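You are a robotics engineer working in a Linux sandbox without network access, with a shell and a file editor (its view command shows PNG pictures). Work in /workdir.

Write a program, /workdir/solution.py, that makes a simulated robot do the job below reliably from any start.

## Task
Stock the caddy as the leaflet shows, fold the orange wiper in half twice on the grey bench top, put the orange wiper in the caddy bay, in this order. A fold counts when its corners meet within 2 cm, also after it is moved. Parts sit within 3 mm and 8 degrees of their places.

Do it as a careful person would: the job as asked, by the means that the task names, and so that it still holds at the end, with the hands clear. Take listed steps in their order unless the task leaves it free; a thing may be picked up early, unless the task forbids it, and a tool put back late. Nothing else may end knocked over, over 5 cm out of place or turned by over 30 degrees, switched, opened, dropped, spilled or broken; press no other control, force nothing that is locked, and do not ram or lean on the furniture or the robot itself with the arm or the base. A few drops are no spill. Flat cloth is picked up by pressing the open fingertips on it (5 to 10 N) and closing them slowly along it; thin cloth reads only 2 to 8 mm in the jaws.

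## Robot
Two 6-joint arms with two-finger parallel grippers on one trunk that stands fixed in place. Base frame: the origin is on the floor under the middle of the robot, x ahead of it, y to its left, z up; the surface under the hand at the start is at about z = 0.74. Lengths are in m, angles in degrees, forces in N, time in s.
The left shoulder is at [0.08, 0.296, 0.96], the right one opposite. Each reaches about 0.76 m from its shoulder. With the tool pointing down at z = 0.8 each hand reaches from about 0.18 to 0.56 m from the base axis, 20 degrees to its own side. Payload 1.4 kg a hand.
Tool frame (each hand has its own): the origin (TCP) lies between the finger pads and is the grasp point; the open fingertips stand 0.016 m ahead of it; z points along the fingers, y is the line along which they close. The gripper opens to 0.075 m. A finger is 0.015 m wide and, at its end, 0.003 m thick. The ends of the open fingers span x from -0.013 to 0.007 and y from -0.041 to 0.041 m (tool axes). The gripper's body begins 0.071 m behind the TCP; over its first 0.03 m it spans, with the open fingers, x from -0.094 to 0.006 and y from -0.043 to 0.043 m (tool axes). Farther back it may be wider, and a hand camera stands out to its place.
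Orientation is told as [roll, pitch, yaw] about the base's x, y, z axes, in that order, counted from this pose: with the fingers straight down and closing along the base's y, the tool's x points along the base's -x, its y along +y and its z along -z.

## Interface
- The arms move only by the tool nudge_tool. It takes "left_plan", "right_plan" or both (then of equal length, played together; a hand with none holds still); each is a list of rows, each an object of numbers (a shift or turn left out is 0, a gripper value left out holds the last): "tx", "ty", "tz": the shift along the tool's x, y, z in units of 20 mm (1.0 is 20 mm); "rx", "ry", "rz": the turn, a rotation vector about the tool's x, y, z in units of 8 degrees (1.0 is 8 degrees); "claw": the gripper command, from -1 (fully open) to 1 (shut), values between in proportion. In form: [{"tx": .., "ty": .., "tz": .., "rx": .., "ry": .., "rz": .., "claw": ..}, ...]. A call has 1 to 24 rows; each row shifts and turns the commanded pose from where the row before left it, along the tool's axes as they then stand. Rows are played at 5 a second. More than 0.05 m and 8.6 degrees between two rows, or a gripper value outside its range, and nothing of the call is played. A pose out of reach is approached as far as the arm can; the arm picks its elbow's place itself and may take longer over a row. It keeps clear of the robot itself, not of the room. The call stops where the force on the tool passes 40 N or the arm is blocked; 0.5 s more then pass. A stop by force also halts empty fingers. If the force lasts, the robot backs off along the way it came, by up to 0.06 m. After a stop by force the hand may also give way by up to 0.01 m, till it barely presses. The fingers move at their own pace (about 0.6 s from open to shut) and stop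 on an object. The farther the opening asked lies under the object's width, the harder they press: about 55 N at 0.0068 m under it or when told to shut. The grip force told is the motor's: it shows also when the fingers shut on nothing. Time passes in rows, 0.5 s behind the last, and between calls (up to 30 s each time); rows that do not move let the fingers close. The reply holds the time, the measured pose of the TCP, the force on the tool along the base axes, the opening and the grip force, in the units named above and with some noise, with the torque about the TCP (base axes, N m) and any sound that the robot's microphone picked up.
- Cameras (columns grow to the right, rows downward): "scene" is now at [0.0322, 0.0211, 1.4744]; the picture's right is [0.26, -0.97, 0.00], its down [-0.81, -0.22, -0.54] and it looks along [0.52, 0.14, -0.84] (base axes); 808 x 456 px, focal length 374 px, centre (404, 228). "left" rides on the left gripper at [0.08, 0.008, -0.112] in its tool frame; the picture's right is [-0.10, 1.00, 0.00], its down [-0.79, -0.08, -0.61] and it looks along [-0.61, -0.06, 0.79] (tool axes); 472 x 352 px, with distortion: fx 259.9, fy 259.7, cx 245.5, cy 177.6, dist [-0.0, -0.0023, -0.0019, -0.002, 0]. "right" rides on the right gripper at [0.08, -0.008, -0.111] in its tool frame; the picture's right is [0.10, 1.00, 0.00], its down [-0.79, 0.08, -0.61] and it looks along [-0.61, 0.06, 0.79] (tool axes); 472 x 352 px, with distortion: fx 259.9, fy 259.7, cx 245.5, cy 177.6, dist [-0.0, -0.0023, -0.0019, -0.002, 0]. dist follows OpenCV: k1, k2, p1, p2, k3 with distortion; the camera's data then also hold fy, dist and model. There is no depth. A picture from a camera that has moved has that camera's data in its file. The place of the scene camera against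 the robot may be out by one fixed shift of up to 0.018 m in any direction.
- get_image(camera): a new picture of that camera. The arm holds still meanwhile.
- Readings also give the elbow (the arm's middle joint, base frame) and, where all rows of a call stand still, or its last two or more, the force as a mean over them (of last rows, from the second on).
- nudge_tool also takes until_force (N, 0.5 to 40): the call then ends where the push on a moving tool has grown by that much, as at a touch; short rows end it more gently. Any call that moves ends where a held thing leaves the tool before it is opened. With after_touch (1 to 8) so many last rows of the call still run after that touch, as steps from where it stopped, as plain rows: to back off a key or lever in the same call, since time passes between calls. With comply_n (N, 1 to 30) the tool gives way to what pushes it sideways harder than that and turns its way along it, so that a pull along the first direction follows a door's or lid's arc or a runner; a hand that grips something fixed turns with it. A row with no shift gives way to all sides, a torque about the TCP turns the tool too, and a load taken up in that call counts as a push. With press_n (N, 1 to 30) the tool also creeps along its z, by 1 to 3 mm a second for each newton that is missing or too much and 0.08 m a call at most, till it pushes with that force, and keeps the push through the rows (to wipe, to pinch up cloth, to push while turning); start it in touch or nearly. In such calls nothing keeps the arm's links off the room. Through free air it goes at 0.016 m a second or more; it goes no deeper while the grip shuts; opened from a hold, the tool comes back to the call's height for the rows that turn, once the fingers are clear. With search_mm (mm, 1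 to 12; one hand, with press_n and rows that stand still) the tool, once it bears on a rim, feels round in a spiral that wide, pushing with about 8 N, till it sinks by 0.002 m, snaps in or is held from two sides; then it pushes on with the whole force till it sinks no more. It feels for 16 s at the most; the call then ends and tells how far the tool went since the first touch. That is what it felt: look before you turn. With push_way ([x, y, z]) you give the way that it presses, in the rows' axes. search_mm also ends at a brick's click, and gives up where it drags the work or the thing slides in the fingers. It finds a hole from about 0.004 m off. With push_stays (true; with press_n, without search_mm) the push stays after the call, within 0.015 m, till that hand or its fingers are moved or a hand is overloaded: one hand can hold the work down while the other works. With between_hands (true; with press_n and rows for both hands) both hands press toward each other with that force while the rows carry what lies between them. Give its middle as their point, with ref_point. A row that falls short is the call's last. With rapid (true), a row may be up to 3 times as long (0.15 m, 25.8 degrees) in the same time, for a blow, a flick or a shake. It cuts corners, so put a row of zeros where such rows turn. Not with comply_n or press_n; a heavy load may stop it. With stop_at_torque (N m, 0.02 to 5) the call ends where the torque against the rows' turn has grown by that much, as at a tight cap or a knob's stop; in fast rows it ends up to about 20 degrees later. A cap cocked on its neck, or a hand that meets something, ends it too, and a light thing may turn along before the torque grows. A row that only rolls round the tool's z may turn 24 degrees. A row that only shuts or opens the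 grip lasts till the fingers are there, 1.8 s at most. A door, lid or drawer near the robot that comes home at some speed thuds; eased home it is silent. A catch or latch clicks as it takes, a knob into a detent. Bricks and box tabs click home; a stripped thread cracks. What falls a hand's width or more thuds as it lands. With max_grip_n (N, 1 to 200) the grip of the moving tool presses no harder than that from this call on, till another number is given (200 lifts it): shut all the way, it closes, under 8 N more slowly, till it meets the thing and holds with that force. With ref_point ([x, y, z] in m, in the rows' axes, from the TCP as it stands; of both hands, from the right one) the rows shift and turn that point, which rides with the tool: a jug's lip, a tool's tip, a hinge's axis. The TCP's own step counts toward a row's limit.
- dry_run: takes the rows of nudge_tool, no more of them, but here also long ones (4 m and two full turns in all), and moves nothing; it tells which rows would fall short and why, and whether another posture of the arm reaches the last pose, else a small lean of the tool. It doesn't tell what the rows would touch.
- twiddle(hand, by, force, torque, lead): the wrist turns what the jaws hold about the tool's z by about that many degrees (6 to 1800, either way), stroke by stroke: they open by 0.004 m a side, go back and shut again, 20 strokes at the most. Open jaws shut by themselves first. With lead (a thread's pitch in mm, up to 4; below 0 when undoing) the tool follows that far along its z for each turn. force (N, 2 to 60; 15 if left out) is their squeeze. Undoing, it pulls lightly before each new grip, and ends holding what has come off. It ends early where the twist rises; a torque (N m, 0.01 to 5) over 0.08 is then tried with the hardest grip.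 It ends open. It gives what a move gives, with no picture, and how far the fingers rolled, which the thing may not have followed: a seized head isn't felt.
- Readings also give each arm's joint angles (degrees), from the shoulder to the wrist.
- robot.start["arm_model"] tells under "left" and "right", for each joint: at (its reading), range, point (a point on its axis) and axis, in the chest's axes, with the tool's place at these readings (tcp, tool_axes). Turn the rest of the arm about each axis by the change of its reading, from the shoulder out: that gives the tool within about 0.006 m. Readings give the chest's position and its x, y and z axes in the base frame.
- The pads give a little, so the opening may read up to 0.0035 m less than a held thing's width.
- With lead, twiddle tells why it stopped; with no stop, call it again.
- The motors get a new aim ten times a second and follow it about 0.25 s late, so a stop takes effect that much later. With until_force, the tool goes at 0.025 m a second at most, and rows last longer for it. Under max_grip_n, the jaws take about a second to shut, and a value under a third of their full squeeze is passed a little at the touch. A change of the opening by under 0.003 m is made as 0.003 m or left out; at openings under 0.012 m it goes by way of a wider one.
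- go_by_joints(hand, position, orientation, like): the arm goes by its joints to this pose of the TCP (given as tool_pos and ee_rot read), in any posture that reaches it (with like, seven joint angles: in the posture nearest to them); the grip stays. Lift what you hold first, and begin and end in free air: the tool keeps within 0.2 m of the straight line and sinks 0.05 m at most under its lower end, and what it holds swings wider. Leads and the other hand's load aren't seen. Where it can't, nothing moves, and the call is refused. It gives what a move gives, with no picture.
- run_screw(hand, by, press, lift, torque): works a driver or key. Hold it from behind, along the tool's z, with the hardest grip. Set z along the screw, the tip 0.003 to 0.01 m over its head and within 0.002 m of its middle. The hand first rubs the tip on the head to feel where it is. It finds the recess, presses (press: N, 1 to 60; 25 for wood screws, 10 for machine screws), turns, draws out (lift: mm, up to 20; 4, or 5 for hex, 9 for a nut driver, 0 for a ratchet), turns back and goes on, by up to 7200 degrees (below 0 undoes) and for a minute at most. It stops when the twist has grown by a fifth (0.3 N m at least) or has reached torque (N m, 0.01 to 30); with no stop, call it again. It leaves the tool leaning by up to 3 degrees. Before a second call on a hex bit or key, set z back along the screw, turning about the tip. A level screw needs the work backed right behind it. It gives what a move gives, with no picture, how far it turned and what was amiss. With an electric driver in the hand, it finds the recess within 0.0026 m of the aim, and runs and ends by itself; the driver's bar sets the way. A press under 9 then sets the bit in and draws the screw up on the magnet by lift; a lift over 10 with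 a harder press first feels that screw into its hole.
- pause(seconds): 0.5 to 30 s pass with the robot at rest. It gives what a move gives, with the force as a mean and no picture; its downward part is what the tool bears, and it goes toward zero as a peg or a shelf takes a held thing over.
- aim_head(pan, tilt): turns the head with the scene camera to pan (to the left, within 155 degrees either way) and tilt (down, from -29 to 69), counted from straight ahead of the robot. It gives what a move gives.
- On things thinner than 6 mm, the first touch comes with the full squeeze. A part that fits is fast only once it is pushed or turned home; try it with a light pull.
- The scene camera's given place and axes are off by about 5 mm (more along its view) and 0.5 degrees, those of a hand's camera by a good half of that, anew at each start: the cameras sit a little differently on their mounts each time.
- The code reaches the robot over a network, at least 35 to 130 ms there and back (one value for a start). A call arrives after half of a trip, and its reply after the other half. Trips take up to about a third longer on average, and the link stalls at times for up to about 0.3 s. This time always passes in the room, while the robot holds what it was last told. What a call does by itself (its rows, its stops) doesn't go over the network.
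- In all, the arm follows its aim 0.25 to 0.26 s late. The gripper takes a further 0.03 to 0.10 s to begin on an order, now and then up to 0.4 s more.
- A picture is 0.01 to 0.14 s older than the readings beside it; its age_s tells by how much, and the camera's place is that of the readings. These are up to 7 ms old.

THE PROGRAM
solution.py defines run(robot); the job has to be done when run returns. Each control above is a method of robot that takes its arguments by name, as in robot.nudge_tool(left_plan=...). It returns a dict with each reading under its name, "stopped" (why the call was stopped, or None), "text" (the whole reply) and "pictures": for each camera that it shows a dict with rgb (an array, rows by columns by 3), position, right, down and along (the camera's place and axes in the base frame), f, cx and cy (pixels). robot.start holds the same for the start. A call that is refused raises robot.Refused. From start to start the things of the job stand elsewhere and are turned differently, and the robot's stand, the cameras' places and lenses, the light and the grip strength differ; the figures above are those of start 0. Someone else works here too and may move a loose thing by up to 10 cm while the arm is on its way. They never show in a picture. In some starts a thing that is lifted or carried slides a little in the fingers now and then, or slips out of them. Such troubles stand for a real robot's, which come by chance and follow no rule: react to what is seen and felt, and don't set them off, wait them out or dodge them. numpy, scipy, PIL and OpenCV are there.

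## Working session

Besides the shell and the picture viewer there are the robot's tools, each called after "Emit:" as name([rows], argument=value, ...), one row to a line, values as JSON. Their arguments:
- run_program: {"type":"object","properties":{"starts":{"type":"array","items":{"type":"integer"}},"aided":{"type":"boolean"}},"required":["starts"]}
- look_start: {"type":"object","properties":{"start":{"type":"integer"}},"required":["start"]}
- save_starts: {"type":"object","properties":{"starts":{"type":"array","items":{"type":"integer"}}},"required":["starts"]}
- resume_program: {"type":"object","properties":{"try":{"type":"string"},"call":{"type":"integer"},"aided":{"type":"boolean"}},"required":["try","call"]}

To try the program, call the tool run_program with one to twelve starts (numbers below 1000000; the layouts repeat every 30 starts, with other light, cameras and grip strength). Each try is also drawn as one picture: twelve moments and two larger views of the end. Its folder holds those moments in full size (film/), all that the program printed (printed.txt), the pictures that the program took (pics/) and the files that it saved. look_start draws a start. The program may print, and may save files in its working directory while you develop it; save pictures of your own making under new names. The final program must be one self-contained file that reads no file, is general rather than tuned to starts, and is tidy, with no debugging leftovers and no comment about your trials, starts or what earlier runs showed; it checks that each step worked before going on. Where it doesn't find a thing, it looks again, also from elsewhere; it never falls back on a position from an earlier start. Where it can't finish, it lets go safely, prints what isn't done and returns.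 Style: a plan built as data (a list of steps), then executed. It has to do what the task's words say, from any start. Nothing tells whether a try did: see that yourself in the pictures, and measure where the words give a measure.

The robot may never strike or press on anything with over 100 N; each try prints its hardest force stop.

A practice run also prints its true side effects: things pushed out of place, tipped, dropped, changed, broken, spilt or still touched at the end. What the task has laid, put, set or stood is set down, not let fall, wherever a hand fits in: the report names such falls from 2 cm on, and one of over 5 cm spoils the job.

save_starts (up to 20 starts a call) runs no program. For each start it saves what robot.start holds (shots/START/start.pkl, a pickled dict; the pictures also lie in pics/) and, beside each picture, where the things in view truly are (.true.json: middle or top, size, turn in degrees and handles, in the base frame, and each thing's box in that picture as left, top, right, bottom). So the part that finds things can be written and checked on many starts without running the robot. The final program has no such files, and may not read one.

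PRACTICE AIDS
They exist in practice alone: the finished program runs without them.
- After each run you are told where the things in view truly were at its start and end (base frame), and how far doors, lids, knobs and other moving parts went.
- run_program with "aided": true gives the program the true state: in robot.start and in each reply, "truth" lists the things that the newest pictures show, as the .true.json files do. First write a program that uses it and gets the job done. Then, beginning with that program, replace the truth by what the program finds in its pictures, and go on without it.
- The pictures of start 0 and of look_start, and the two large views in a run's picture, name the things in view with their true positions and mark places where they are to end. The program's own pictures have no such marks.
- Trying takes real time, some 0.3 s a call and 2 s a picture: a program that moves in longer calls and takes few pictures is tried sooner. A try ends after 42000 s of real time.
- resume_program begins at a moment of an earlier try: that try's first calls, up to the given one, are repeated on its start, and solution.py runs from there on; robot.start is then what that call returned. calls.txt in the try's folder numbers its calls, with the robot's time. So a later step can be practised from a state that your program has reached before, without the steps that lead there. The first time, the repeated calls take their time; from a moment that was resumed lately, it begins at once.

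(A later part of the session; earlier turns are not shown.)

```bash
cd /workdir/dev; cat src/60_wiper.py src/64_spreading.py
```

```text
# ---------------------------------------------------------------- seeing the wiper

WIPER_SIDE = 0.292
WIPER_Z = BENCH_Z + 0.002
WIPER_CHART = Chart((0.10, -0.85), (0.90, 0.40), 0.001)


def wiper_cover(view):
    """For each pixel the share that the wiper takes up."""
    red, green, blue = np.moveaxis(view.smooth + 5, -1, 0)
    orange = (red > 2.0 * blue) & (red > 1.45 * green) & (green > 1.27 * blue)
    core = ndimage.binary_opening(orange, np.ones((4, 4)))
    if core.sum() < 250:
        raise Trouble("the wiper is not seen")
    warm = view.rgb[..., 1] - view.rgb[..., 2]
    usual = blurred(warm * core, 4) / np.maximum(blurred(core, 4), 1e-6)
    usual = np.where(ndimage.binary_dilation(core, iterations=12), usual, np.inf)
    return np.where(core, 1, np.clip(warm / np.maximum(usual, 0.5 * np.median(warm[core])), 0, 1)).astype(np.float32)


@dataclass
class Corner:
    """Where two straight stretches of an outline meet: their directions from there, their lengths."""

    point: np.ndarray
    ways: np.ndarray
    lengths: np.ndarray
    blunt: float
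    index: int

    @property
    def angle(self):
        return np.degrees(np.arccos(self.ways[0] @ self.ways[1]))


def line_through(points):
    """The middle and direction of the line that fits points, and their greatest distance from it."""
    offsets = points - points.mean(0)
    way = np.linalg.svd(offsets, full_matrices=False)[2][0]
    return points.mean(0), way * np.sign(way @ offsets[-1]), np.abs(np.cross(offsets, way)[:, 2]).max()


def crossing(a, a_way, b, b_way):
    return a + a_way * np.cross(b - a, b_way)[2] / np.cross(a_way, b_way)[2]


class Outline:
    """The wiper's outline as if it all lay at one height, counter-clockwise from above.

    With near, it is the outline of the piece that shows most around that point.
    """

    def __init__(self, view, near=None, z=WIPER_Z):
        self.view, pixels = view, view.project(WIPER_CHART.points(z))
        self.seen = ~cover(view, grow=3, arms=False)(WIPER_CHART.points(z))
        mask = (view.sample(pixels, blurred(wiper_cover(view), 0.5)) > 0.5) & self.seen
        around = True if near is None else np.linalg.norm(WIPER_CHART.points(near[2]) - near, axis=-1) < 0.07
        self.mask = ndimage.binary_fill_holes(largest_patch(mask, around))
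        if self.mask.sum() < 1000:
            raise Trouble("the wiper is not on the bench")
        border = cv2.findContours(self.mask.astype(np.uint8), cv2.RETR_EXTERNAL, cv2.CHAIN_APPROX_NONE)[0][0]
        places = ndimage.gaussian_filter1d(WIPER_CHART.place(border[:, 0, ::-1]), 1.5, axis=0, mode="wrap")
        run = np.cumsum(np.linalg.norm(places - np.roll(places, 1, 0), axis=1))
        even = np.arange(0, run[-1], 0.001)
        self.points = np.c_[np.stack([np.interp(even, run, each) for each in places.T], 1), np.full(len(even), z)]
        self.sure = WIPER_CHART.read(ndimage.minimum_filter(self.seen, 7), self.points) > 0.5
        self.sure &= ~cover(view)(self.points)
        self.area = self.mask.sum() * WIPER_CHART.cell**2
        self.middle = at_height(WIPER_CHART.place(np.argwhere(self.mask).mean(0)), z)

    def farthest(self, heading):
        return self.points[(self.points @ level(heading)).argmax()]

    def inward_at(self, tip):
        """The heading from a tip of the outline into the cloth."""
        gaps = np.linalg.norm(self.points - tip, axis=1)
        return heading_of(self.points[gaps < gaps.min() + 0.03].mean(0) - tip)

    @cached_property
    def depth(self):
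        return ndimage.distance_transform_edt(self.mask) * WIPER_CHART.cell

    @cached_property
    def corners(self):
        before, after = (unit(np.roll(self.points, shift, 0) - self.points) for shift in (20, -20))
        bend = np.degrees(np.arctan2(np.cross(-before, after)[:, 2], -(before * after).sum(1)))
        corners = []
        for index in np.flatnonzero((bend == ndimage.maximum_filter1d(bend, 41, mode="wrap")) & (bend > 45)):
            sides = [(index + way * np.arange(8, 320)) % len(bend) for way in (1, -1)]
            if not all(self.sure[side[5:22]].all() for side in sides):
                continue
            lengths = [max(n for n in range(20, 313, 4) if n == 20 or line_through(self.points[side[:n]])[2] < 0.004)
                       for side in sides]
            (a, a_way, _), (b, b_way, _) = (line_through(self.points[side[:min(n, 50)]]) for side, n in zip(sides, lengths))
            point = crossing(a, a_way, b, b_way)
            corners.append(Corner(point, np.array([a_way, b_way]), (np.array(lengths) + 8) / 1000,
                                  np.linalg.norm(self.points - point, axis=1).min(), index))
        return corners

    @cached_property
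    def frame(self):
        """The corners of the four straight lines that fit best, counter-clockwise."""
        corners = np.c_[cv2.boxPoints(cv2.minAreaRect(self.points[:, :2].astype(np.float32))), [self.middle[2]] * 4]
        corners = corners[np.argsort(heading_of(corners - self.middle))]
        for reach in (0.04, 0.015, 0.008):
            lines = []
            for start, side in zip(corners, np.roll(corners, -1, 0) - corners):
                share = (self.points - start) @ side / (side @ side)
                near = (np.abs(share - 0.5) < 0.42) & (np.abs(np.cross(self.points - start, unit(side))[:, 2]) < reach)
                lines.append(line_through(self.points[near])[:2] if near.sum() > 20 else (start, unit(side)))
            corners = np.array([crossing(*lines[k - 1], *lines[k]) for k in range(4)])
        return corners

    def misfit(self, length, width):
        """By how much the outline departs from a rectangle of this size."""
        sides = np.roll(self.frame, -1, 0) - self.frame
        lengths = np.linalg.norm(sides, axis=1)
        outside = np.cross(self.points[:, None] - self.frame, unit(sides))[..., 2].max(1)
        skew = abs(unit(sides[0] - sides[2]) @ (sides[1] - sides[3])) / 2
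        dbg('misfit', lengths, round(outside.max(), 4), round(outside.min(), 4), round(skew, 4))  #dbg
        return max(min(np.abs(lengths - np.roll([length, width] * 2, k)).max() for k in (0, 1)),
                   outside.max(), -outside.min() / 2, skew / 2)


PLY_CHART = Chart((-0.03, -0.03), (0.09, 0.07), 0.00075)
# The step in shade that marks a ply's edge; what a cell of the outline is worth as one; the cost of a bend and of a cell of depth.
PLY_STEP, PLY_RIM, PLY_BEND, PLY_DEPTH = 0.01, 0.08, 0.15, 0.12


def best_runs(gains):
    """For each cell the most that can be gained on a fairly straight way from there to the last column."""
    runs = gains.copy()
    for column in reversed(range(gains.shape[1] - 1)):
        ahead = runs[:, column + 1]
        runs[:, column] += np.maximum(ahead, ndimage.maximum_filter1d(ahead, 3) - PLY_BEND)
    return runs


def ply_corners(view, corner, ways):
    """The top ply's corner near a corner of the folded wiper, and the tip of the outline that lies farthest from it.

    ways are the directions of the two edges from that corner. The top ply's edges run
    along the outline, or within it as sharp steps from shade to light.
    """
    offsets = PLY_CHART.points(0)[..., :2]
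    places = corner + offsets @ ways
    pixels, hidden = view.project(places), cover(view, grow=3, arms=False)(places)
    cloth = largest_patch(ndimage.binary_fill_holes(view.sample(pixels, blurred(wiper_cover(view), 0.5)) > 0.5) & ~hidden)
    if cloth.sum() < 1500:
        raise Trouble("the wiper's corner is not seen")
    depth, shade = ndimage.distance_transform_edt(cloth | hidden), np.log(view.sample(pixels)[..., 0] + 20)
    scores = -PLY_DEPTH * np.cumsum(cloth, 1)
    for turned in (np.asarray, np.transpose):
        slope = ndimage.gaussian_filter(turned(shade), (1.1, 3.0), order=(1, 0))
        sharp = np.clip((slope - ndimage.median_filter(slope, (9, 1))) / PLY_STEP, 0, 1) - 0.6
        gains = np.select([turned(hidden), turned(depth) > 3.5, turned(depth) > 0], [0, sharp, PLY_RIM - 0.02 * (turned(depth) - 1)], -1)
        scores = scores + turned(best_runs(gains))
    top = places[cloth][scores[cloth].argmax()]
    tips = [places[cloth][(offsets[cloth] @ shares).argmin()] for shares in ([1, 0.45], [0.45, 1])]
    return top, max(tips, key=lambda tip: np.linalg.norm(tip - top))


# ---------------------------------------------------------------- spreading the wiper out

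SIDE_GAP = 0.04
TIP_DEPTH = 0.019
DIAGONAL = WIPER_SIDE * np.sqrt(2)
# Ways of fingertips that lay cloth out, from hanging free to lying: the distance to go and the height, in lengths of the cloth.
LONG_WAY = [(1.22, 1.1), (1.02, 0.93), (0.79, 0.78), (0.53, 0.53), (0.27, 0.27)]


def working_corner(room):
    """Where the near left corner of the wiper is to lie: beside the caddy, in reach of both hands."""
    return np.array([max(room.front + 0.015, 0.275), min(room.caddy[1, 3] - CADDY_HALF[1] - SIDE_GAP, 0), WIPER_Z])


def pleats_near(room, outline, tip, inset=0.011):
    """For some directions the pleat nearest to a tip that has both fingertips on the cloth."""
    places = Chart(tip - 0.1, tip + 0.1, 0.002).points(WIPER_Z).reshape(-1, 3)
    places[:, 0] = np.maximum(places[:, 0], max(room.front + 0.012, 0.262))
    pinches = []
    for way in level(outline.inward_at(tip) + np.arange(-75, 90, 30)):
        draw = way * PLEAT_OPENING / 2
        inside = np.minimum(*(WIPER_CHART.read(outline.depth, places + side * draw) for side in (-1, 1)))
        costs = np.linalg.norm(places - tip, axis=1) + 5 * np.maximum(inset - inside, 0)
        pinches.append(Pinch(places[costs.argmin()], way, drift=draw, cost=costs.min() / 0.01))
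    return pinches


def gathers_near(room, outline, tip):
    """For some directions the pinch that stands astride a tip and pushes its edges together."""
    offsets = outline.points[np.linalg.norm(outline.points - tip, axis=1) < 0.03] - tip
    pinches = []
    for turn, facing in product((0, -15, 15, -30, 30), (1, -1)):
        ahead, across = level(outline.inward_at(tip) + turn + np.array([0, 90]))
        depth = TIP_DEPTH - 0.004 * facing
        sides = offsets[offsets @ ahead < depth + 0.002] @ across
        place = at_height(tip + (depth - 0.008) * ahead + across * (sides.min() + sides.max()) / 2, BENCH_Z)
        pinches.append(Pinch(place, across, max(np.ptp(sides), 0.02) + 0.016, 0.008 * ahead, facing * ahead,
                             (turn / 12) ** 2, weight=4.5))
    return pinches


def take_tips(rig, room, outline, wanted, pinches_near):
    """Pinch tips of the outline where a look from close by shows them; tells the heading of the cloth from each hand's own."""
    idle = next((arm.balls for hand, arm in rig.arms.items() if hand not in wanted), None)
    pinches = {hand: pinches_near(room, outline, tip) for hand, tip in wanted.items()}
    holds = choose_holds(room, pinches, idle)
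    hover_over(rig, room, holds, 0.06)
    for hand, tip in wanted.items():
        closer = Outline(rig.look(hand), holds[hand].pinch.place)
        near = np.linalg.norm(closer.points - tip, axis=1) < 0.035
        if not near.any():
            raise Trouble("the wiper is not where it was")
        nearest = np.flatnonzero(near)[(closer.points[near] @ level(outline.inward_at(tip))).argmin()]
        dbg('closer', hand, tip[:2], np.round(1e3 * (closer.points[nearest] - tip)[:2]), closer.sure[nearest])  #dbg
        if closer.sure[nearest] and pinches_near is gathers_near:
            pinches[hand] = gathers_near(room, closer, closer.points[nearest])
        elif closer.sure[nearest]:
            pinches[hand] = [pinch.moved(pose_of(closer.points[nearest] - tip)) for pinch in pinches[hand]]
        pinches[hand] = [replace(pinch, facing=level(holds[hand].heading)) for pinch in pinches[hand]
                         if pinch.facing is None or pinch.facing @ level(holds[hand].heading) > 0]
    holds = choose_holds(room, pinches, idle)
    hover_over(rig, room, holds, 0.03)
    close_on(rig, holds)
    return {hand: outline.inward_at(tip) - holds[hand].heading for hand, tip in wanted.items()}


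def take_one_ply(rig, room, hand, heading, choices):
    """Pinch the tip that points toward a heading; again and in other ways while that takes no ply or several."""
    for left, pinches_near in reversed(list(enumerate(reversed(choices)))):
        outline = Outline(rig.look("scene"))
        try:
            twists = take_tips(rig, room, outline, {hand: outline.farthest(heading)}, pinches_near)
            if rig.arms[hand].opening < ONE_PLY or not left:
                return twists
        except Trouble:
            if not left:
                raise
        let_go(rig, room, [hand])


def track_to(end, heading, length, way):
    return np.array([at_height(end - length * back * level(heading), WIPER_Z + length * up) for back, up in way] + [end])


def stretch(rig):
    """Draw the hands apart until the cloth between them is taut."""
    gain = 1
    while gain > 0.011 and span_of(rig) < DIAGONAL - 0.03:
        before = span_of(rig)
        rig.shift({"right": 0.022 * level(-90)}, step=0.012)
        gain = span_of(rig) - before
        dbg('stretch', round(before, 3), round(gain, 3), [arm.force[1] for arm in rig.arms.values()], [arm.opening for arm in rig.arms.values()])  #dbg


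def lay_out(rig, room, twists, end, heading, length):
    """Lift held cloth of a length until it hangs free and draw it out toward a heading, with the hands turned to let it trail.

    The left hand, or else the right one, comes down at the end; two hands keep the cloth taut between them.
    """
    track, both = track_to(end, heading, length, LONG_WAY), len(twists) == 2
    track[0, 2] = max(track[0, 2], WIPER_Z + 0.31)
    aside, axes = {"left": 0 * UP, "right": both * span_of(rig) * level(-90)}, {}
    for hand, twist in twists.items():
        radials = heading_of(track + aside[hand] - arm_root(hand))
        trail, most = heading + 180 + 45 * both * SIDE[hand] * np.cos(np.radians(heading)), 100 - np.ptp(radials) / 2
        axes[hand] = tool_axes(radials.mean() + np.clip(wrapped(trail - twist - radials.mean()), -most, most), 0)
    carry_wiper(rig, room, {hand: track[0] + aside[hand] for hand in twists}, axes)
    if both:
        stretch(rig)
        aside["right"] = (span_of(rig) - 0.004) * level(-90)
    rig.look('scene'); W('hanging')  #dbg
    lead_wiper(rig, room, {hand: track[1:] + aside[hand] for hand in twists}, axes)


def unfold(rig, room, heading):
    """Open the cloth corner by corner: what trails behind when it is drawn out is one of its own corners."""
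    start, length = working_corner(room) + 0.015 * UP, DIAGONAL - TIP_DEPTH
    for count in range(5):
        twists = take_one_ply(rig, room, "right", heading, (gathers_near, pleats_near))
        lay_out(rig, room, twists, start + [0.12, -0.07 - length, 0], -90, length - 0.02)
        offsets = Outline(rig.look("scene")).points - tips(rig)["right"]
        trailing = offsets[np.linalg.norm(offsets, axis=1).argmax()]
        heading = heading_of(trailing)
        dbg('# drawn', np.linalg.norm(trailing)); W('drawn')  #dbg
        if np.linalg.norm(trailing) > length - 0.055 - 0.015 * count:
            break
        let_go(rig, room)
    else:
        raise Trouble("the wiper does not fall open")
    twists |= take_one_ply(rig, room, "left", heading, (gathers_near, pleats_near))
    lay_out(rig, room, twists, start + [0.02, -0.03, 0], 180, DIAGONAL / 2)
    let_go(rig, room, ["right"])
    rig.look('scene'); dbg('# triangle'); W('triangle')  #dbg
    twists |= take_one_ply(rig, room, "right", 0, [partial(pleats_near, inset=inset) for inset in (0.02, 0.04, 0.011)])
    lay_out(rig, room, twists, working_corner(room) + [0.29, -0.02, 0.02], 0, 0.255)
    let_go(rig, room)
    room.trailed = 180


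def tip_cost(room, corner):
    """How little a tip of the outline promises to be one of the cloth's own corners."""
    return corner.blunt / 0.01 + abs(corner.angle - 90) / 20 + 0.03 / corner.lengths.min() + 5 * (corner.point[0] < room.front)


def fetch_back(rig, room, outline):
    """Take cloth that lies on the caddy, or where its tips cannot be had, to the free part of the bench."""
    places = outline.middle + np.r_[np.zeros((1, 3)), 0.04 * level(np.arange(0, 360, 60))] + 0.006 * UP
    pleats = [Pinch(place, level(heading), cost=1e3 * np.sum((place - outline.middle) ** 2))
              for place in places[WIPER_CHART.read(outline.depth, places) > 0.015] for heading in range(0, 180, 30)]
    holds = choose_holds(room, {"right": pleats}, rig.arms["left"].balls)
    hover_over(rig, room, holds, 0.05)
    close_on(rig, holds)
    lay_out(rig, room, {"right": 90 - holds["right"].heading}, working_corner(room) + [0.12, -0.3, 0.015], -90, 0.22)
    let_go(rig, room)


def spread_wiper(rig, room, outline):
    """One go at getting the cloth flat, by the means that its outline and the goes so far suggest."""
    room.trailed = None
    clean, goes = near_hem(outline, 0.03), room.goes
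    near = clean or Hem({hand: outline.farthest(180 - 50 * side) for hand, side in SIDE.items()})
    is_open = outline.area > 0.62 * WIPER_SIDE**2 and near.length > 0.19 and (len(goes) < 5 or "unfold" in goes[-5:])
    holds = is_open and hem_holds(room, near, partial(edge_gathers, inset=0 if clean else 0.008))
    if outline.middle[1] > room.caddy[1, 3] - CADDY_HALF[1] or not holds and goes[-4:] == ["unfold"] * 4:
        goes.append("fetch")
        fetch_back(rig, room, outline)
    elif not goes and lies_halved(rig, room, outline, 0.045):
        goes.append("reopen")
        reopen(rig, room, outline)
    elif holds and clean and goes[-2:] != ["draw back"] * 2:
        goes.append("draw back")
        draw_back(rig, room, near, holds)
    elif holds:
        goes.append("turn over")
        turn_over(rig, room, near, holds)
    else:
        best = min(outline.corners, key=lambda corner: tip_cost(room, corner), default=None)
        goes.append("unfold")
        unfold(rig, room, heading_of(best.point - outline.middle) if goes[:-1] and best else -125)
```

```bash
cd /workdir/dev; cat dbg.py; cat plan.py; cat e10.py; cat B.sh D.sh RR.sh E.sh X.py
```

```text
# ---- dev only
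import pickle as _pk, time as _time, os as _os
np.set_printoptions(precision=4, suppress=True, linewidth=200)
class _D: n=0; t0=_time.time(); truth={}; calls=0; time=0; on=True; last=None; tag=''
def dbg(*a):
    if _D.on: print(f'[{_time.time()-_D.t0:.0f}s c{_D.calls} t{_D.time}]',*a,file=open('log.txt','a'))
    else: print(*a)
def dbg_move(rig,hand,reply,options):
    arm=rig.arms[hand]
    print(f'c{_D.calls} t{reply["time"]}',hand,'at',arm.point,'off',np.round((arm.read[:3,3]-pose_at(hand,arm.aim)[:3,3])*1e3,1),np.round(arm.angles-arm.aim,2),'F',arm.force,'open',arm.opening,options,reply['stopped'],
          [l for l in reply['text'].split('\n') if not l.startswith(('left_','right_','time:','chest','head pan')) and 'joints allow' not in l],file=open('moves.txt','a'))
def dbg_view(rig,camera,view):
    view.n=_D.n; d=dict(vars(view)); d['rgb']=np.clip(np.round(view.rgb),0,255).astype(np.uint8)
    view.n=_D.n
    _pk.dump(dict(view=d,cam=camera,truth=_D.truth,calls=_D.calls),open(f'v{_D.n:03d}_{camera}.pkl','wb')); _D.n+=1
def dbg_save(name,**k):
    if _D.on: _pk.dump(k,open(f's{_D.n:03d}_{name}.pkl','wb'))
def dbg_img(name,im):
    if _D.on: cv2.imwrite(f'i{_D.n:03d}_{name}.png',np.clip(im,0,255).astype(np.uint8)[...,::-1])
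class Rec:
    def __init__(s,r):
        s._r=r; s.start=r.start; s.Refused=r.Refused; s._t(r.start)
    def _t(s,rep):
        _D.last=rep; _D.time=rep.get('time',_D.time)
        _D.truth={**_D.truth,**{t['name']:t for t in rep.get('truth') or []}}
    def __getattr__(s,n):
        def f(**k):
            rep=getattr(s._r,n)(**k); _D.calls+=1; s._t(rep); return rep
        return f
def load_view(f):
    d=_pk.load(open(f,'rb')); v=View.__new__(View); v.arms_in_view=[]; vars(v).update(d['view']); v.rgb=v.rgb.astype(np.float32); v.truth=d['truth']; v.cam=d['cam']; v.calls=d['calls']; v.n=f[-14:]
    if int(f.split('/')[-2].split('_')[0])<=136 and v.tool is not None: v.pose=shifted(v.pose,-0.001*UP); v.tool=shifted(v.tool,-0.001*UP)
    return v
def start_sig(robot):
    p=robot.start['pictures']; return tuple(np.round(np.r_[p['scene']['position'],robot.start['head pan, tilt']],3).tolist())
def dev_setup(robot,park=True):
    rig=Rig(robot); sig=start_sig(robot) if {'left','scene'}<=set(robot.start.get('pictures',{})) else None
    if park:
        rig.swing({h:park_pose(h) for h in SIDE}); rig.take(robot.aim_head(pan=0,tilt=57))
    if sig in _CAL or (sig is None and _USE):
        c=_CAL[sig or _USE]
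        for h,a in rig.arms.items(): a.errors,a.camera_error=map(np.array,c['arms'][h])
        rig.scene_error=np.array(c['scene']); caddy=np.array(c['caddy'])
    else:
        view=rig.look('scene'); seen=find_caddy(view)
        caddy=calibrate(rig,find_room(view,rig.arms))
        rig.scene_error=fit_scene_camera(view,caddy,seen)
    dbg_save('cal',sig=sig,caddy=caddy,arms={h:(a.errors,a.camera_error) for h,a in rig.arms.items()},scene=rig.scene_error)
    _D.caddy=caddy
    return rig,caddy
def mine(points): return np.array(points)
def W(tag=''):
    if 'orange wiper' not in _D.truth: return
    w=_D.truth['orange wiper']; c=mine(w['own_corners']); tag=='_' or dbg('wiper',tag,np.round(c,3).tolist(),w['lies_open'],w['top_z'],'sides',np.round(np.linalg.norm(c-np.roll(c,1,0),axis=1),3)); return c
def dev_room(caddy,arms=None):
    cx,cy=caddy[:2,3]
    lx,ly=_D.truth['leaflet']['centre'][:2] if 'leaflet' in _D.truth else (cx+0.35,cy-0.08)
    return Room(arms or {h:Arm(h) for h in SIDE},caddy,cx-0.19,cy+0.385,pose_of([lx,ly,BENCH_Z])@turn_about_z(_D.truth['leaflet']['yaw']+90 if 'leaflet' in _D.truth else 0)@small_motion([-0.097,0,0,0,np.radians(LEAFLET_LEAN),0]),{**{k:Part(k,at_height(carry(caddy,k.socket),BAY_Z)) for k in KINDS},**{k.name:Part(k,at_height(_D.truth[k.name]['centre'],BENCH_Z)) for k in KINDS if k.name in _D.truth}})
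def FE(tag):
    c=W(tag)
    if c is None: return
    d=lambda i,j:np.linalg.norm(c[i]-c[j]); dbg(tag,'fold1 err',np.round(min([d(0,1),d(2,3)],[d(0,3),d(1,2)],key=max),4),'all',round(max(d(i,j) for i in range(4) for j in range(i)),4))
def survey(rig,tag):
    o=Outline(rig.look('scene')); dbg('#',tag,round(o.area,4)); dbg('tips',[(np.round(c.point[:2],3).tolist(),round(c.angle),c.lengths.tolist(),round(float(c.blunt),3)) for c in o.corners]); FE('# '+tag); return o
def SE(tag):
    c=W(tag)
    if c is None: return
    pairs=min([(0,1),(3,2)],[(0,3),(1,2)],key=lambda ps:max(np.linalg.norm(c[i]-c[j]) for i,j in ps))
    u=unit(at_height(c[list(pairs[0])].mean(0)-c[list(pairs[1])].mean(0),0)); u*=np.sign(u[0]); w=np.cross(u,UP)
    dbg('strip errors (along, out)',[(np.round(c[i,:2],3).tolist(),np.round(1e3*np.array([(c[i]-c[j])@u,(c[i]-c[j])@w,c[i,2]-c[j,2]])).tolist()) for i,j in pairs])

def true_of(room,kind):
    t=_D.truth.get(kind.name); c=_D.truth.get('care caddy')
    if not t or not c: return None
    M=getattr(_D,'M',None)
    if M is None: M=_D.M=_D.caddy@np.linalg.inv(caddy_pose(*c['centre'][:2],c['yaw']+90))
    return carry(M,t['centre']),t['tilt']
def dbg_part(tag,view,room,part,*a):
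    t=true_of(room,part.kind)
    dbg(tag,getattr(view,'n',''),part.kind.name,np.round(a,2),*(() if t is None else ('err',np.round(1e3*(part.middle-t[0]),1),'tilt',round(part.tilt,1),t[1])))

def dbg_sink(tag,rig,room,seat):
    a=rig.arms['left']; p=room.held.moved(a.pose); t=true_of(room,seat.kind); fw=unit(np.cross(UP,a.pose[:3,1]))*-1; R=np.array([fw,np.cross(UP,fw),UP])
    dbg(tag,seat.kind.name[:6],'est',np.round(1e3*R@(p.foot-seat.foot),1),*(() if t is None else ('true',np.round(1e3*R@(t[0]-seat.kind.seat(_D.caddy).middle),1),'tilt',t[1])),'F',np.round(R@a.force,1),'lean',round(np.degrees(np.arccos(-a.pose[2,2]))))
def order_corners(c):
    """ids of the true corners: L1 L2 R2 R1, from the flat cloth"""
    near=np.argsort(c[:,0])[:2]; far=np.argsort(c[:,0])[2:]; nl,nr=sorted(near,key=lambda k:-c[k,1]); fl,fr=sorted(far,key=lambda k:-c[k,1]); _D.ids=[fl,nl,nr,fr]
def fmt(p): return '('+','.join(f'{1e3*x:.0f}' for x in p)+')'
def ST(tag):
    c=W('_')
    if c is None or not hasattr(_D,'ids'): return
    c=c[_D.ids]
    if np.linalg.norm(c[0]-c[3])>0.2: dbg('ST',tag,'L',fmt(c[1]-c[0]),'R',fmt(c[2]-c[3]))
    else: dbg('ST',tag,*[fmt(p) for p in c[1:]-c[0]],'all',round(1e3*pdist(c).max()))
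def dbg_plies(hem,z,tops,shifts,worst,room):
    c=W('_'); n=_D.n-len(tops)
    if c is None or not hasattr(_D,'ids'): dbg('PLIES',n,round(1e3*worst),{h:fmt(s[:2]) for h,s in shifts.items()}); return
    c=c[_D.ids]; T={'left':c[1],'right':c[2]} if len(tops)==2 else {'left':c[3]}; L={'left':c[0],'right':c[3]}
    dbg('PLIES',n,'worst',round(1e3*worst),*[f'{h[0]}: shift {fmt(shifts[h][:2])} toperr {fmt((tops[h]-T[h])[:2])} lowerr {fmt((room.lowest[h]-L[h])[:2])}' for h in tops]); ST('look')
    dbg_save('plies',hem={h:at_height(p,z) for h,p in hem.corners.items()},lower=L,top=T,all=c,z=z,views={h:n+k for k,h in enumerate(tops)})
def dbg_apart(room,outline,top,tip):
    c=W('_'); n=_D.n-1; low=room.lowest.get('left'); hem=Hem.near(outline)
    if c is None or not hasattr(_D,'ids'): dbg('APART',n,'tip',fmt((tip-top)[:2]),'low',low is not None and fmt((low-top)[:2])); return
    c=c[_D.ids]; dbg('APART',n,'tip',fmt((tip-top)[:2]),'low',low is not None and fmt((low-top)[:2]),'toperr',fmt((top-c[3])[:2]),'true',*[fmt(p) for p in c[:3]-c[3]],'all',round(1e3*pdist(c).max()))
    dbg_save('stack',view=n,all=c,corner=hem.corners['left'],ways=np.array([hem.inward,hem.along]),top=top,tip=tip,low=low)
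def dbg_behind(view,places):
    c=W('_'); dbg('BEHIND',view.n,round(float(view.sample(view.project(places), wiper_cover(view)).mean()),2),'' if c is None or not hasattr(_D,'ids') else np.round(1e3*(c[_D.ids,2]-BENCH_Z)))
def dbg_flat():
    c=W('flat')
    if c is not None: order_corners(c)
def dbg_survey(o):
    dbg('#',_D.tag,round(o.area,4),'view',_D.n-1); FE('# '+_D.tag)
    if _D.tag!='spread': ST(_D.tag)
def dbg_trouble(e):
    import traceback
    dbg('TROUBLE',_D.tag,e)
    if not isinstance(e,Trouble): dbg('CRASH',traceback.format_exc())
_TAGS={'spread the wiper out':'spread','fold the wiper in half':'fold1','bring the corners together':'align','fold the wiper in half again':'fold2','put the wiper into the bay':'stow'}
class TimeUp(Exception): pass
def dbg_step(step,rig,room):
    _D.tag=_TAGS.get(step.name,step.name.replace('put the ','').replace(' into its socket','').replace(' ','_'))
    if _D.time>getattr(_D,'until',1e9) and (_D.tag=='spread' or _D.time>_D.until+250): raise TimeUp()
def dbg_result(step,room,ok):
    dbg('RESULT',room.goes[-1].replace(' ','') if _D.tag=='spread' and room.goes else _D.tag,ok)
real_run=run
APART=0.028
def layout_of(robot):
    return _CAL.get(start_sig(robot),{}).get('start')
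def run(robot):
    n=layout_of(robot); parts,_D.until=ARGS
    with suppress(TimeUp):
        if n is None: _D.until+=100; return real_run(robot)
        rig,caddy=dev_setup(robot); plan=make_plan()
        if n in parts: room=replace(find_room(rig.look('scene'),rig.arms),caddy=caddy)
        else: room=dev_room(caddy,rig.arms); plan=plan[-5:]
        while True:
            dbg('DONE',execute(plan,rig,room)); plan=plan[-5:]
def run(robot):
    first,ids=ARGS
    rig,caddy=dev_setup(robot,False); rig.look('scene'); room=dev_room(caddy,rig.arms); _D.ids=ids; _D.tag='start'
    dbg('DONE',execute([replace(s,tries=1,back_to=None) for s in make_plan()[-first:]],rig,room))
#!/bin/bash
# B.sh template 'args' [start] [lib]
cd /workdir/dev; (cat ${4:-loop.py}; sed "s/ARGS/$2/" $1) > cur.py; python3 build.py cur.py ${3:-25}
#!/bin/bash
# digest of the newest run(s)
cd /workdir/runs; for d in $(ls -d [0-9]*_* | sort -n | tail -${1:-1}); do echo "== $d $(ls $d/v*.pkl | wc -l) views"; grep -E "ST |APART|BEHIND|RESULT|TROUBLE|CRASH|\] closed \[|Error|Trouble|PLIES" $d/log.txt | sed -E 's/^\[[0-9]+s (c[0-9]+) t[0-9.]+\]/\1/' | cut -c1-150; done
#!/bin/bash
# RR.sh N : outcome digest of the last N runs
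cd /workdir/runs; for R in $(ls -d $1_*); do echo -n "$R: "; python3 - $R <<'PY'
import re,sys
out=[];err=''
for l in open(sys.argv[1]+'/log.txt'):
    m=re.match(r'\[\d+s c(\d+) t([\d.]+)\] (.*)',l)
    if not m: continue
    c,t,x=m.groups()
    e=re.match(r'# (\w+) fold1 err \[([\d. e-]+)\] all ([\d.]+)',x)
    if e: err={'fold1':'/'.join(str(round(1e3*float(v))) for v in e[2].split()),'fold2':str(round(1e3*float(e[3]))),'align':'/'.join(str(round(1e3*float(v))) for v in e[2].split()),**dict.fromkeys(('stow','tidy','bay'),str(round(1e3*float(e[3]))))}.get(e[1],'')
    if x.startswith('TROUBLE'): out.append('!'+' '.join(x.split()[2:])[-22:].replace(' ','_'))
    if x.startswith('RESULT'):
        _,n,ok=x.split()[:3]; out.append(n+(f'({err})' if err else '')+('+' if ok=='True' else '-')+(f'c{c}' if ok=='True' else ''))
print(' '.join(out),'t',t)
PY
done
#!/bin/bash
# E.sh n : ST lines of the last n runs
cd /workdir/runs; for R in $(ls -d [0-9]*_start* | sort -n | tail -${1:-1}); do echo "== $R"; grep -E "\] (ST|TROUBLE|Trace|APART)|Error|Trouble" $R/log.txt | sed -E 's/^\[[0-9]+s (c[0-9]+) t[0-9.]+\] (ST )?/\1 /' | cut -c1-150; done
"""X.py template 'args' RUN call : build an experiment for a resume; IDS are worked out from the log"""
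import sys,re,subprocess,numpy as np
t,a,run,call=sys.argv[1:5]; ids=[1,2,3,0]
import os
log=f"../runs/{os.environ.get('FROM',run)}/log.txt"; call=os.environ.get("AT",call)
for l in open(log):
    m=re.match(r'\[\d+s c(\d+) t[\d.]+\] wiper flat (\[\[.*?\]\])',l)
    if m and int(m[1])<=int(call):
        c=np.array(eval(m[2])); near=np.argsort(c[:,0])[:2]; far=np.argsort(c[:,0])[2:]; nl,nr=sorted(near,key=lambda k:-c[k,1]); fl,fr=sorted(far,key=lambda k:-c[k,1]); ids=[int(k) for k in (fl,nl,nr,fr)]
open('cur.py','w').write(open(t).read().replace('ARGS',a).replace('IDS',str(ids)))
subprocess.run(['python3','build.py','cur.py',run.split('start')[1]])
```

```bash
cd /workdir/dev; cat > /tmp/ed1.py <<'EOF'
import sys; sys.path.insert(0,'/workdir/dev')
from ed import *
between(F,'INTO_BAY = ','CORNER_OPENING,','''INTO_BAY = [([(0.14, 0.1), (0.12, 0.085), (0.095, 0.068), (0.07, 0.05), (0.044, 0.036)], (5, 0, 0)),
            ([(0.048, 0.026), (0.052, 0.016)], (30, 0, 0))]
END_GAP, CREEP, STOW_GAP = 0.03, 0.003, 0.06
''')
between(F,'def stow_wiper',None,'''def stow_wiper(rig, room, outline):
    """Hang the folded cloth from its open edge and lay it out in the bay from right to left."""
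    edge = side_edge(Outline(outline.view, z=room.floor(outline.middle) + 0.002), "left")
    axes, inset = take_edge(rig, room, "left", edge, STOW_GAP, 4)
    ST('closed')  #dbg
    corner = at_height(carry(room.caddy, BAY_MIDDLE + [-HALF_SIDE / 2, HALF_SIDE / 2, 0]), BAY_Z)
    place = Hem.running(corner, heading_of(room.caddy[:3, 0]), HALF_SIDE, mirrored=True)
    axes, end = rolled(axes, 0, heading_of(place.along) - heading_of(edge.along)), corner + inset * place.along
    carry_wiper(rig, room, {"left": end + 0.14 * place.inward + 0.15 * UP}, {"left": axes}, stiffness=hinged(place.along))
    for stations, angles in INTO_BAY:
        track = end + np.array(stations) @ [place.inward, UP]
        lead_wiper(rig, room, {"left": track}, {"left": rolled(axes, *angles)}, stiffness=hinged(place.along), step=0.02)
        rig.look('left'); ST('stage')  #dbg
    slip_off(rig, "left", 0.035)
    room.lowest = {}


''')
between(F,'def stays_behind','    dbg_behind','''def stays_behind(view, edge, plies):
    """Whether a ply still lies on the bench beside the fingers that have gathered an edge."""
    places = at_height(tip_of(view.tool), edge.middle[2]) + BARED[plies].points(0)[..., :2] @ [edge.along, edge.inward]
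''')
sub(F,'stays_behind(rig.look(hand), seen)','stays_behind(rig.look(hand), seen, plies)')
sub(F,'# Stations of a held edge:','''# The patch of bench, along the edge and inward from the fingertips, that shows once all plies are gathered.
BARED = {2: Chart((-0.02, -0.024), (-0.005, -0.015), 0.002), 4: Chart((0.005, -0.055), (0.02, -0.043), 0.002)}
# Stations of a held edge:''')
sub(F,'''        if gap(rig.arms[other(hand)].pose, park_pose(other(hand)))[0] > 0.05:
            park(rig, room, [other(hand)])
''','''        park(rig, room, [other(hand)])
''')
sub(H,'''    travel(rig, room, {hand: park_pose(hand) for hand in hands})
''','''    away = [hand for hand in hands if gap(rig.arms[hand].pose, park_pose(hand))[0] > 0.05]
    if away:
        travel(rig, room, {hand: park_pose(hand) for hand in away})
''')
sub(S,'''    room.trailed = None
    clean''','''    park(rig, room)
    room.trailed = None
    clean''')
EOF
python3 /tmp/ed1.py; grep -n "park(" src/*.py | head -30; cat src/10_arm.py | sed -n 130,307p
```

```text
src/45_survey.py:207:    park(rig, room)
src/50_stocking.py:318:    park(rig, room)
src/62_handling.py:190:def park(rig, room, hands=SIDE):
src/62_handling.py:198:    park(rig, room)
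src/62_handling.py:225:    park(rig, room, hands)
src/64_spreading.py:159:    park(rig, room)
src/66_folding.py:269:        park(rig, room, [other(hand)])
src/66_folding.py:389:    park(rig, room, ["left"])
        angles = joints_at(self.hand, self.read)
        if self.angles is not None:
            between_ends = [each[0] for each in way if abs(each[0] - angles[0]) > 0.5]
            for change in np.diff([self.angles[0], *between_ends, angles[0]]):
                self.slack = np.clip(self.slack - change, -PLAY, PLAY)
        self.angles = angles
        self.force = np.array(reply.get(f"{self.hand}_mean force", reply[f"{self.hand}_contact_force"]))
        self.opening = reply[f"{self.hand}_opening"]

    def rebase(self, lag):
        """Reckon the command anew from the readings."""
        self.aim, self.lag = self.angles, lag
        self.command = pose_at(self.hand, self.angles + lag)

    def steps(self, poses, forces):
        """For each pose as read: the aim, the lag and the command that presses with a force."""
        aim, lag = self.aim, self.lag
        for pose, force in zip(poses, forces):
            before, aim = aim, joints_at(self.hand, pose)
            lag = np.clip(lag + 10 * (aim - before), np.minimum(lag, -FRICTION), np.maximum(lag, FRICTION))
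            give = 0 if force is None else give_under(self.hand, aim, force)
            yield aim, lag, pose_at(self.hand, aim + lag + give)

    def error_at(self, read):
        return reading_error(self.hand, read, self.errors, self.slack)

    def as_read(self, real):
        read = real
        for _ in range(3):
            read = np.linalg.solve(self.error_at(read), real)
        return read

    def leeway(self, points, axes):
        """The length and the least joint angle that the arm has to spare at real tool points and axes."""
        root = pose_of(arm_root(self.hand))
        back = root @ np.linalg.inv(root @ small_motion(self.errors[6:]))
        angles, spare = solve_arm(self.hand, carry(back, points), back[:3, :3] @ axes)
        lowest, highest = JOINT_RANGE[:, 0] + np.maximum(self.errors[:6], 0), JOINT_RANGE[:, 1] + np.minimum(self.errors[:6], 0)
        return spare, np.minimum(angles - lowest, highest - angles).min(-1)

    def reaches(self, points, axes, spare=0.012, angle=4.0):
        length_left, angle_left = self.leeway(points, axes)
        return (length_left > spare) & (angle_left > angle)

    @property
    def pose(self):
        return self.error_at(self.read) @ self.read

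    @property
    def point(self):
        return self.pose[:3, 3]

    @property
    def balls(self):
        return balls_at(self.hand, self.pose, self.opening)


def claw_for(opening):
    return float(np.clip(1 - 2 * opening / FULL_OPENING, -1, 1))


def row_between(start, end):
    six = six_of(between(start, end))
    values = np.r_[six[:3] / 0.02, np.degrees(six[3:]) / 8]
    return dict(zip(("tx", "ty", "tz", "rx", "ry", "rz"), values.tolist()))


def spread(starts, goals, step, turn):
    """Equally many evenly spaced poses for several hands, from their starts to their goals."""
    gaps = np.array([gap(start, goal) for start, goal in zip(starts, goals)])
    count = max(1, int(np.ceil((gaps / [step, turn]).max() - 1e-6)))
    return [[blend(start, goal, (k + 1) / count) for k in range(count)] for start, goal in zip(starts, goals)]


class Rig:
    """The robot, moved and read in corrected poses."""

    def __init__(self, robot):
        self.robot = robot
        self.arms = {hand: Arm(hand) for hand in SIDE}
        self.scene_error = np.eye(4)
        self.take(robot.start)
        for arm in self.arms.values():
            arm.rebase(arm.lag)

    def take(self, reply, ways=None):
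        for hand, arm in self.arms.items():
            arm.take(reply, (ways or {}).get(hand, ()))
        return reply

    def play(self, ways, openings=None, forces=None, rest=0, touching=False, **options):
        """Take hands through equally many poses as read; tells why it stopped, if it did.

        openings and forces hold, for some of the hands, one value for each pose. The next move
        makes up for what a hand has fallen short by, unless it presses or may be touching something.
        """
        openings, forces = openings or {}, forces or {}
        steps = {hand: list(self.arms[hand].steps(way, forces.get(hand, [None] * len(way)))) for hand, way in ways.items()}
        plans, lasts = {hand: [] for hand in ways}, [self.arms[hand].command for hand in ways]
        for index, commands in enumerate(zip(*([command for _, _, command in each] for each in steps.values()))):
            for hand, last, poses in zip(ways, lasts, spread(lasts, commands, 0.049, 8.5)):
                jaws = {"claw": claw_for(openings[hand][index])} if hand in openings else {}
                plans[hand] += [{**row_between(*pair), **jaws} for pair in zip([last] + poses, poses)]
            lasts = commands
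        before = {hand: self.arms[hand].angles for hand in ways}
        total = len(next(iter(plans.values()))) + rest
        for part in np.array_split(np.arange(total), -(-total // 24)):
            rows = {f"{hand}_plan": [(plan + [{}] * rest)[k] for k in part] for hand, plan in plans.items()}
            reply = self.robot.nudge_tool(**rows, **options)
            stopped = reply["stopped"] or ("out of reach" if "out of reach" in reply["text"] else None)
            if stopped:
                break
        self.take(reply, {hand: [aim for aim, _, _ in each] for hand, each in steps.items() if not stopped})
        for hand, each in steps.items():
            arm = self.arms[hand]
            arm.aim, arm.lag, arm.command = each[-1]
            dbg_move(self, hand, reply, options)  #dbg
            if stopped:
                arm.rebase(np.zeros(6))
            elif hand not in forces and not touching:
                moved = (np.abs(arm.angles - before[hand]) > 0.1) & (np.abs(arm.lag) >= FRICTION)
                lag = np.clip(joints_at(hand, arm.command) - arm.angles, -1.6 * FRICTION, 1.6 * FRICTION)
                arm.rebase(lag + 0.25 * moved * (np.sign(arm.lag) * FRICTION - lag))
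        return stopped

    def glide(self, ways, step=0.038, jaws=None, **options):
        """Take hands through equally many poses as read, in steps of a length; jaws tells their openings."""
        fine = {hand: [pose_at(hand, self.arms[hand].aim)] for hand in ways}
        for goals in zip(*ways.values()):
            for hand, poses in zip(ways, spread([each[-1] for each in fine.values()], goals, step, min(7.0, 400 * step))):
                fine[hand] += poses
        openings = {hand: [opening] * len(fine[hand]) for hand, opening in (jaws or {}).items()}
        return self.play({hand: poses[1:] for hand, poses in fine.items()}, openings, **options)

    def move(self, ways, **options):
        return self.glide({hand: [self.arms[hand].as_read(pose) for pose in way] for hand, way in ways.items()},
                          **options)

    def shift(self, shifts, **options):
        return self.move({hand: [shifted(self.arms[hand].pose, by)] for hand, by in shifts.items()}, **options)

    def settle(self, poses, within=0.001, tries=3, **options):
        """Move hands to poses, and again where they have come to rest beside them."""
        for _ in range(tries):
            off = {hand: [pose] for hand, pose in poses.items()
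                   if (np.array(gap(self.arms[hand].pose, pose)) > (within, 0.7)).any()}
            if off:
                halves = {hand: [blend(self.arms[hand].pose, way[0], 0.6)] + way for hand, way in off.items()}
                self.move(halves, **options)

    def press(self, ways, forces, openings=None, **options):
        """Take hands through poses in touch with something, one row each, while they press with forces."""
        return self.play({hand: [self.arms[hand].as_read(pose) for pose in way] for hand, way in ways.items()},
                         openings, forces, **options)

    def swing(self, goals, **options):
        """Take hands to poses by turning their joints evenly, never sinking below both ends."""
        ways = {}
        for hand, goal in goals.items():
            arm = self.arms[hand]
            last = arm.as_read(goal)
            way = [pose_at(hand, arm.aim + share * (joints_at(hand, last) - arm.aim)) for share in (0.25, 0.5, 0.75)]
            floor = min(lowest_of(arm.read), lowest_of(last))
            ways[hand] = [shifted(pose, UP * max(0, floor - lowest_of(pose))) for pose in way] + [last]
        return self.glide(ways, **options)

    def look(self, camera):
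        view = View(self.robot.get_image(camera=camera)["pictures"][camera])
        if camera == "scene":
            view.pose = view.given @ self.scene_error
        else:
            arm = self.arms[camera]
            view.read, view.slack, view.tool, view.opening = arm.read, arm.slack, arm.pose, arm.opening
            view.pose = arm.error_at(arm.read) @ view.given @ arm.camera_error
        view.arms_in_view = [arm.balls for hand, arm in self.arms.items() if hand != camera]
        dbg_view(self, camera, view)  #dbg
        return view
```

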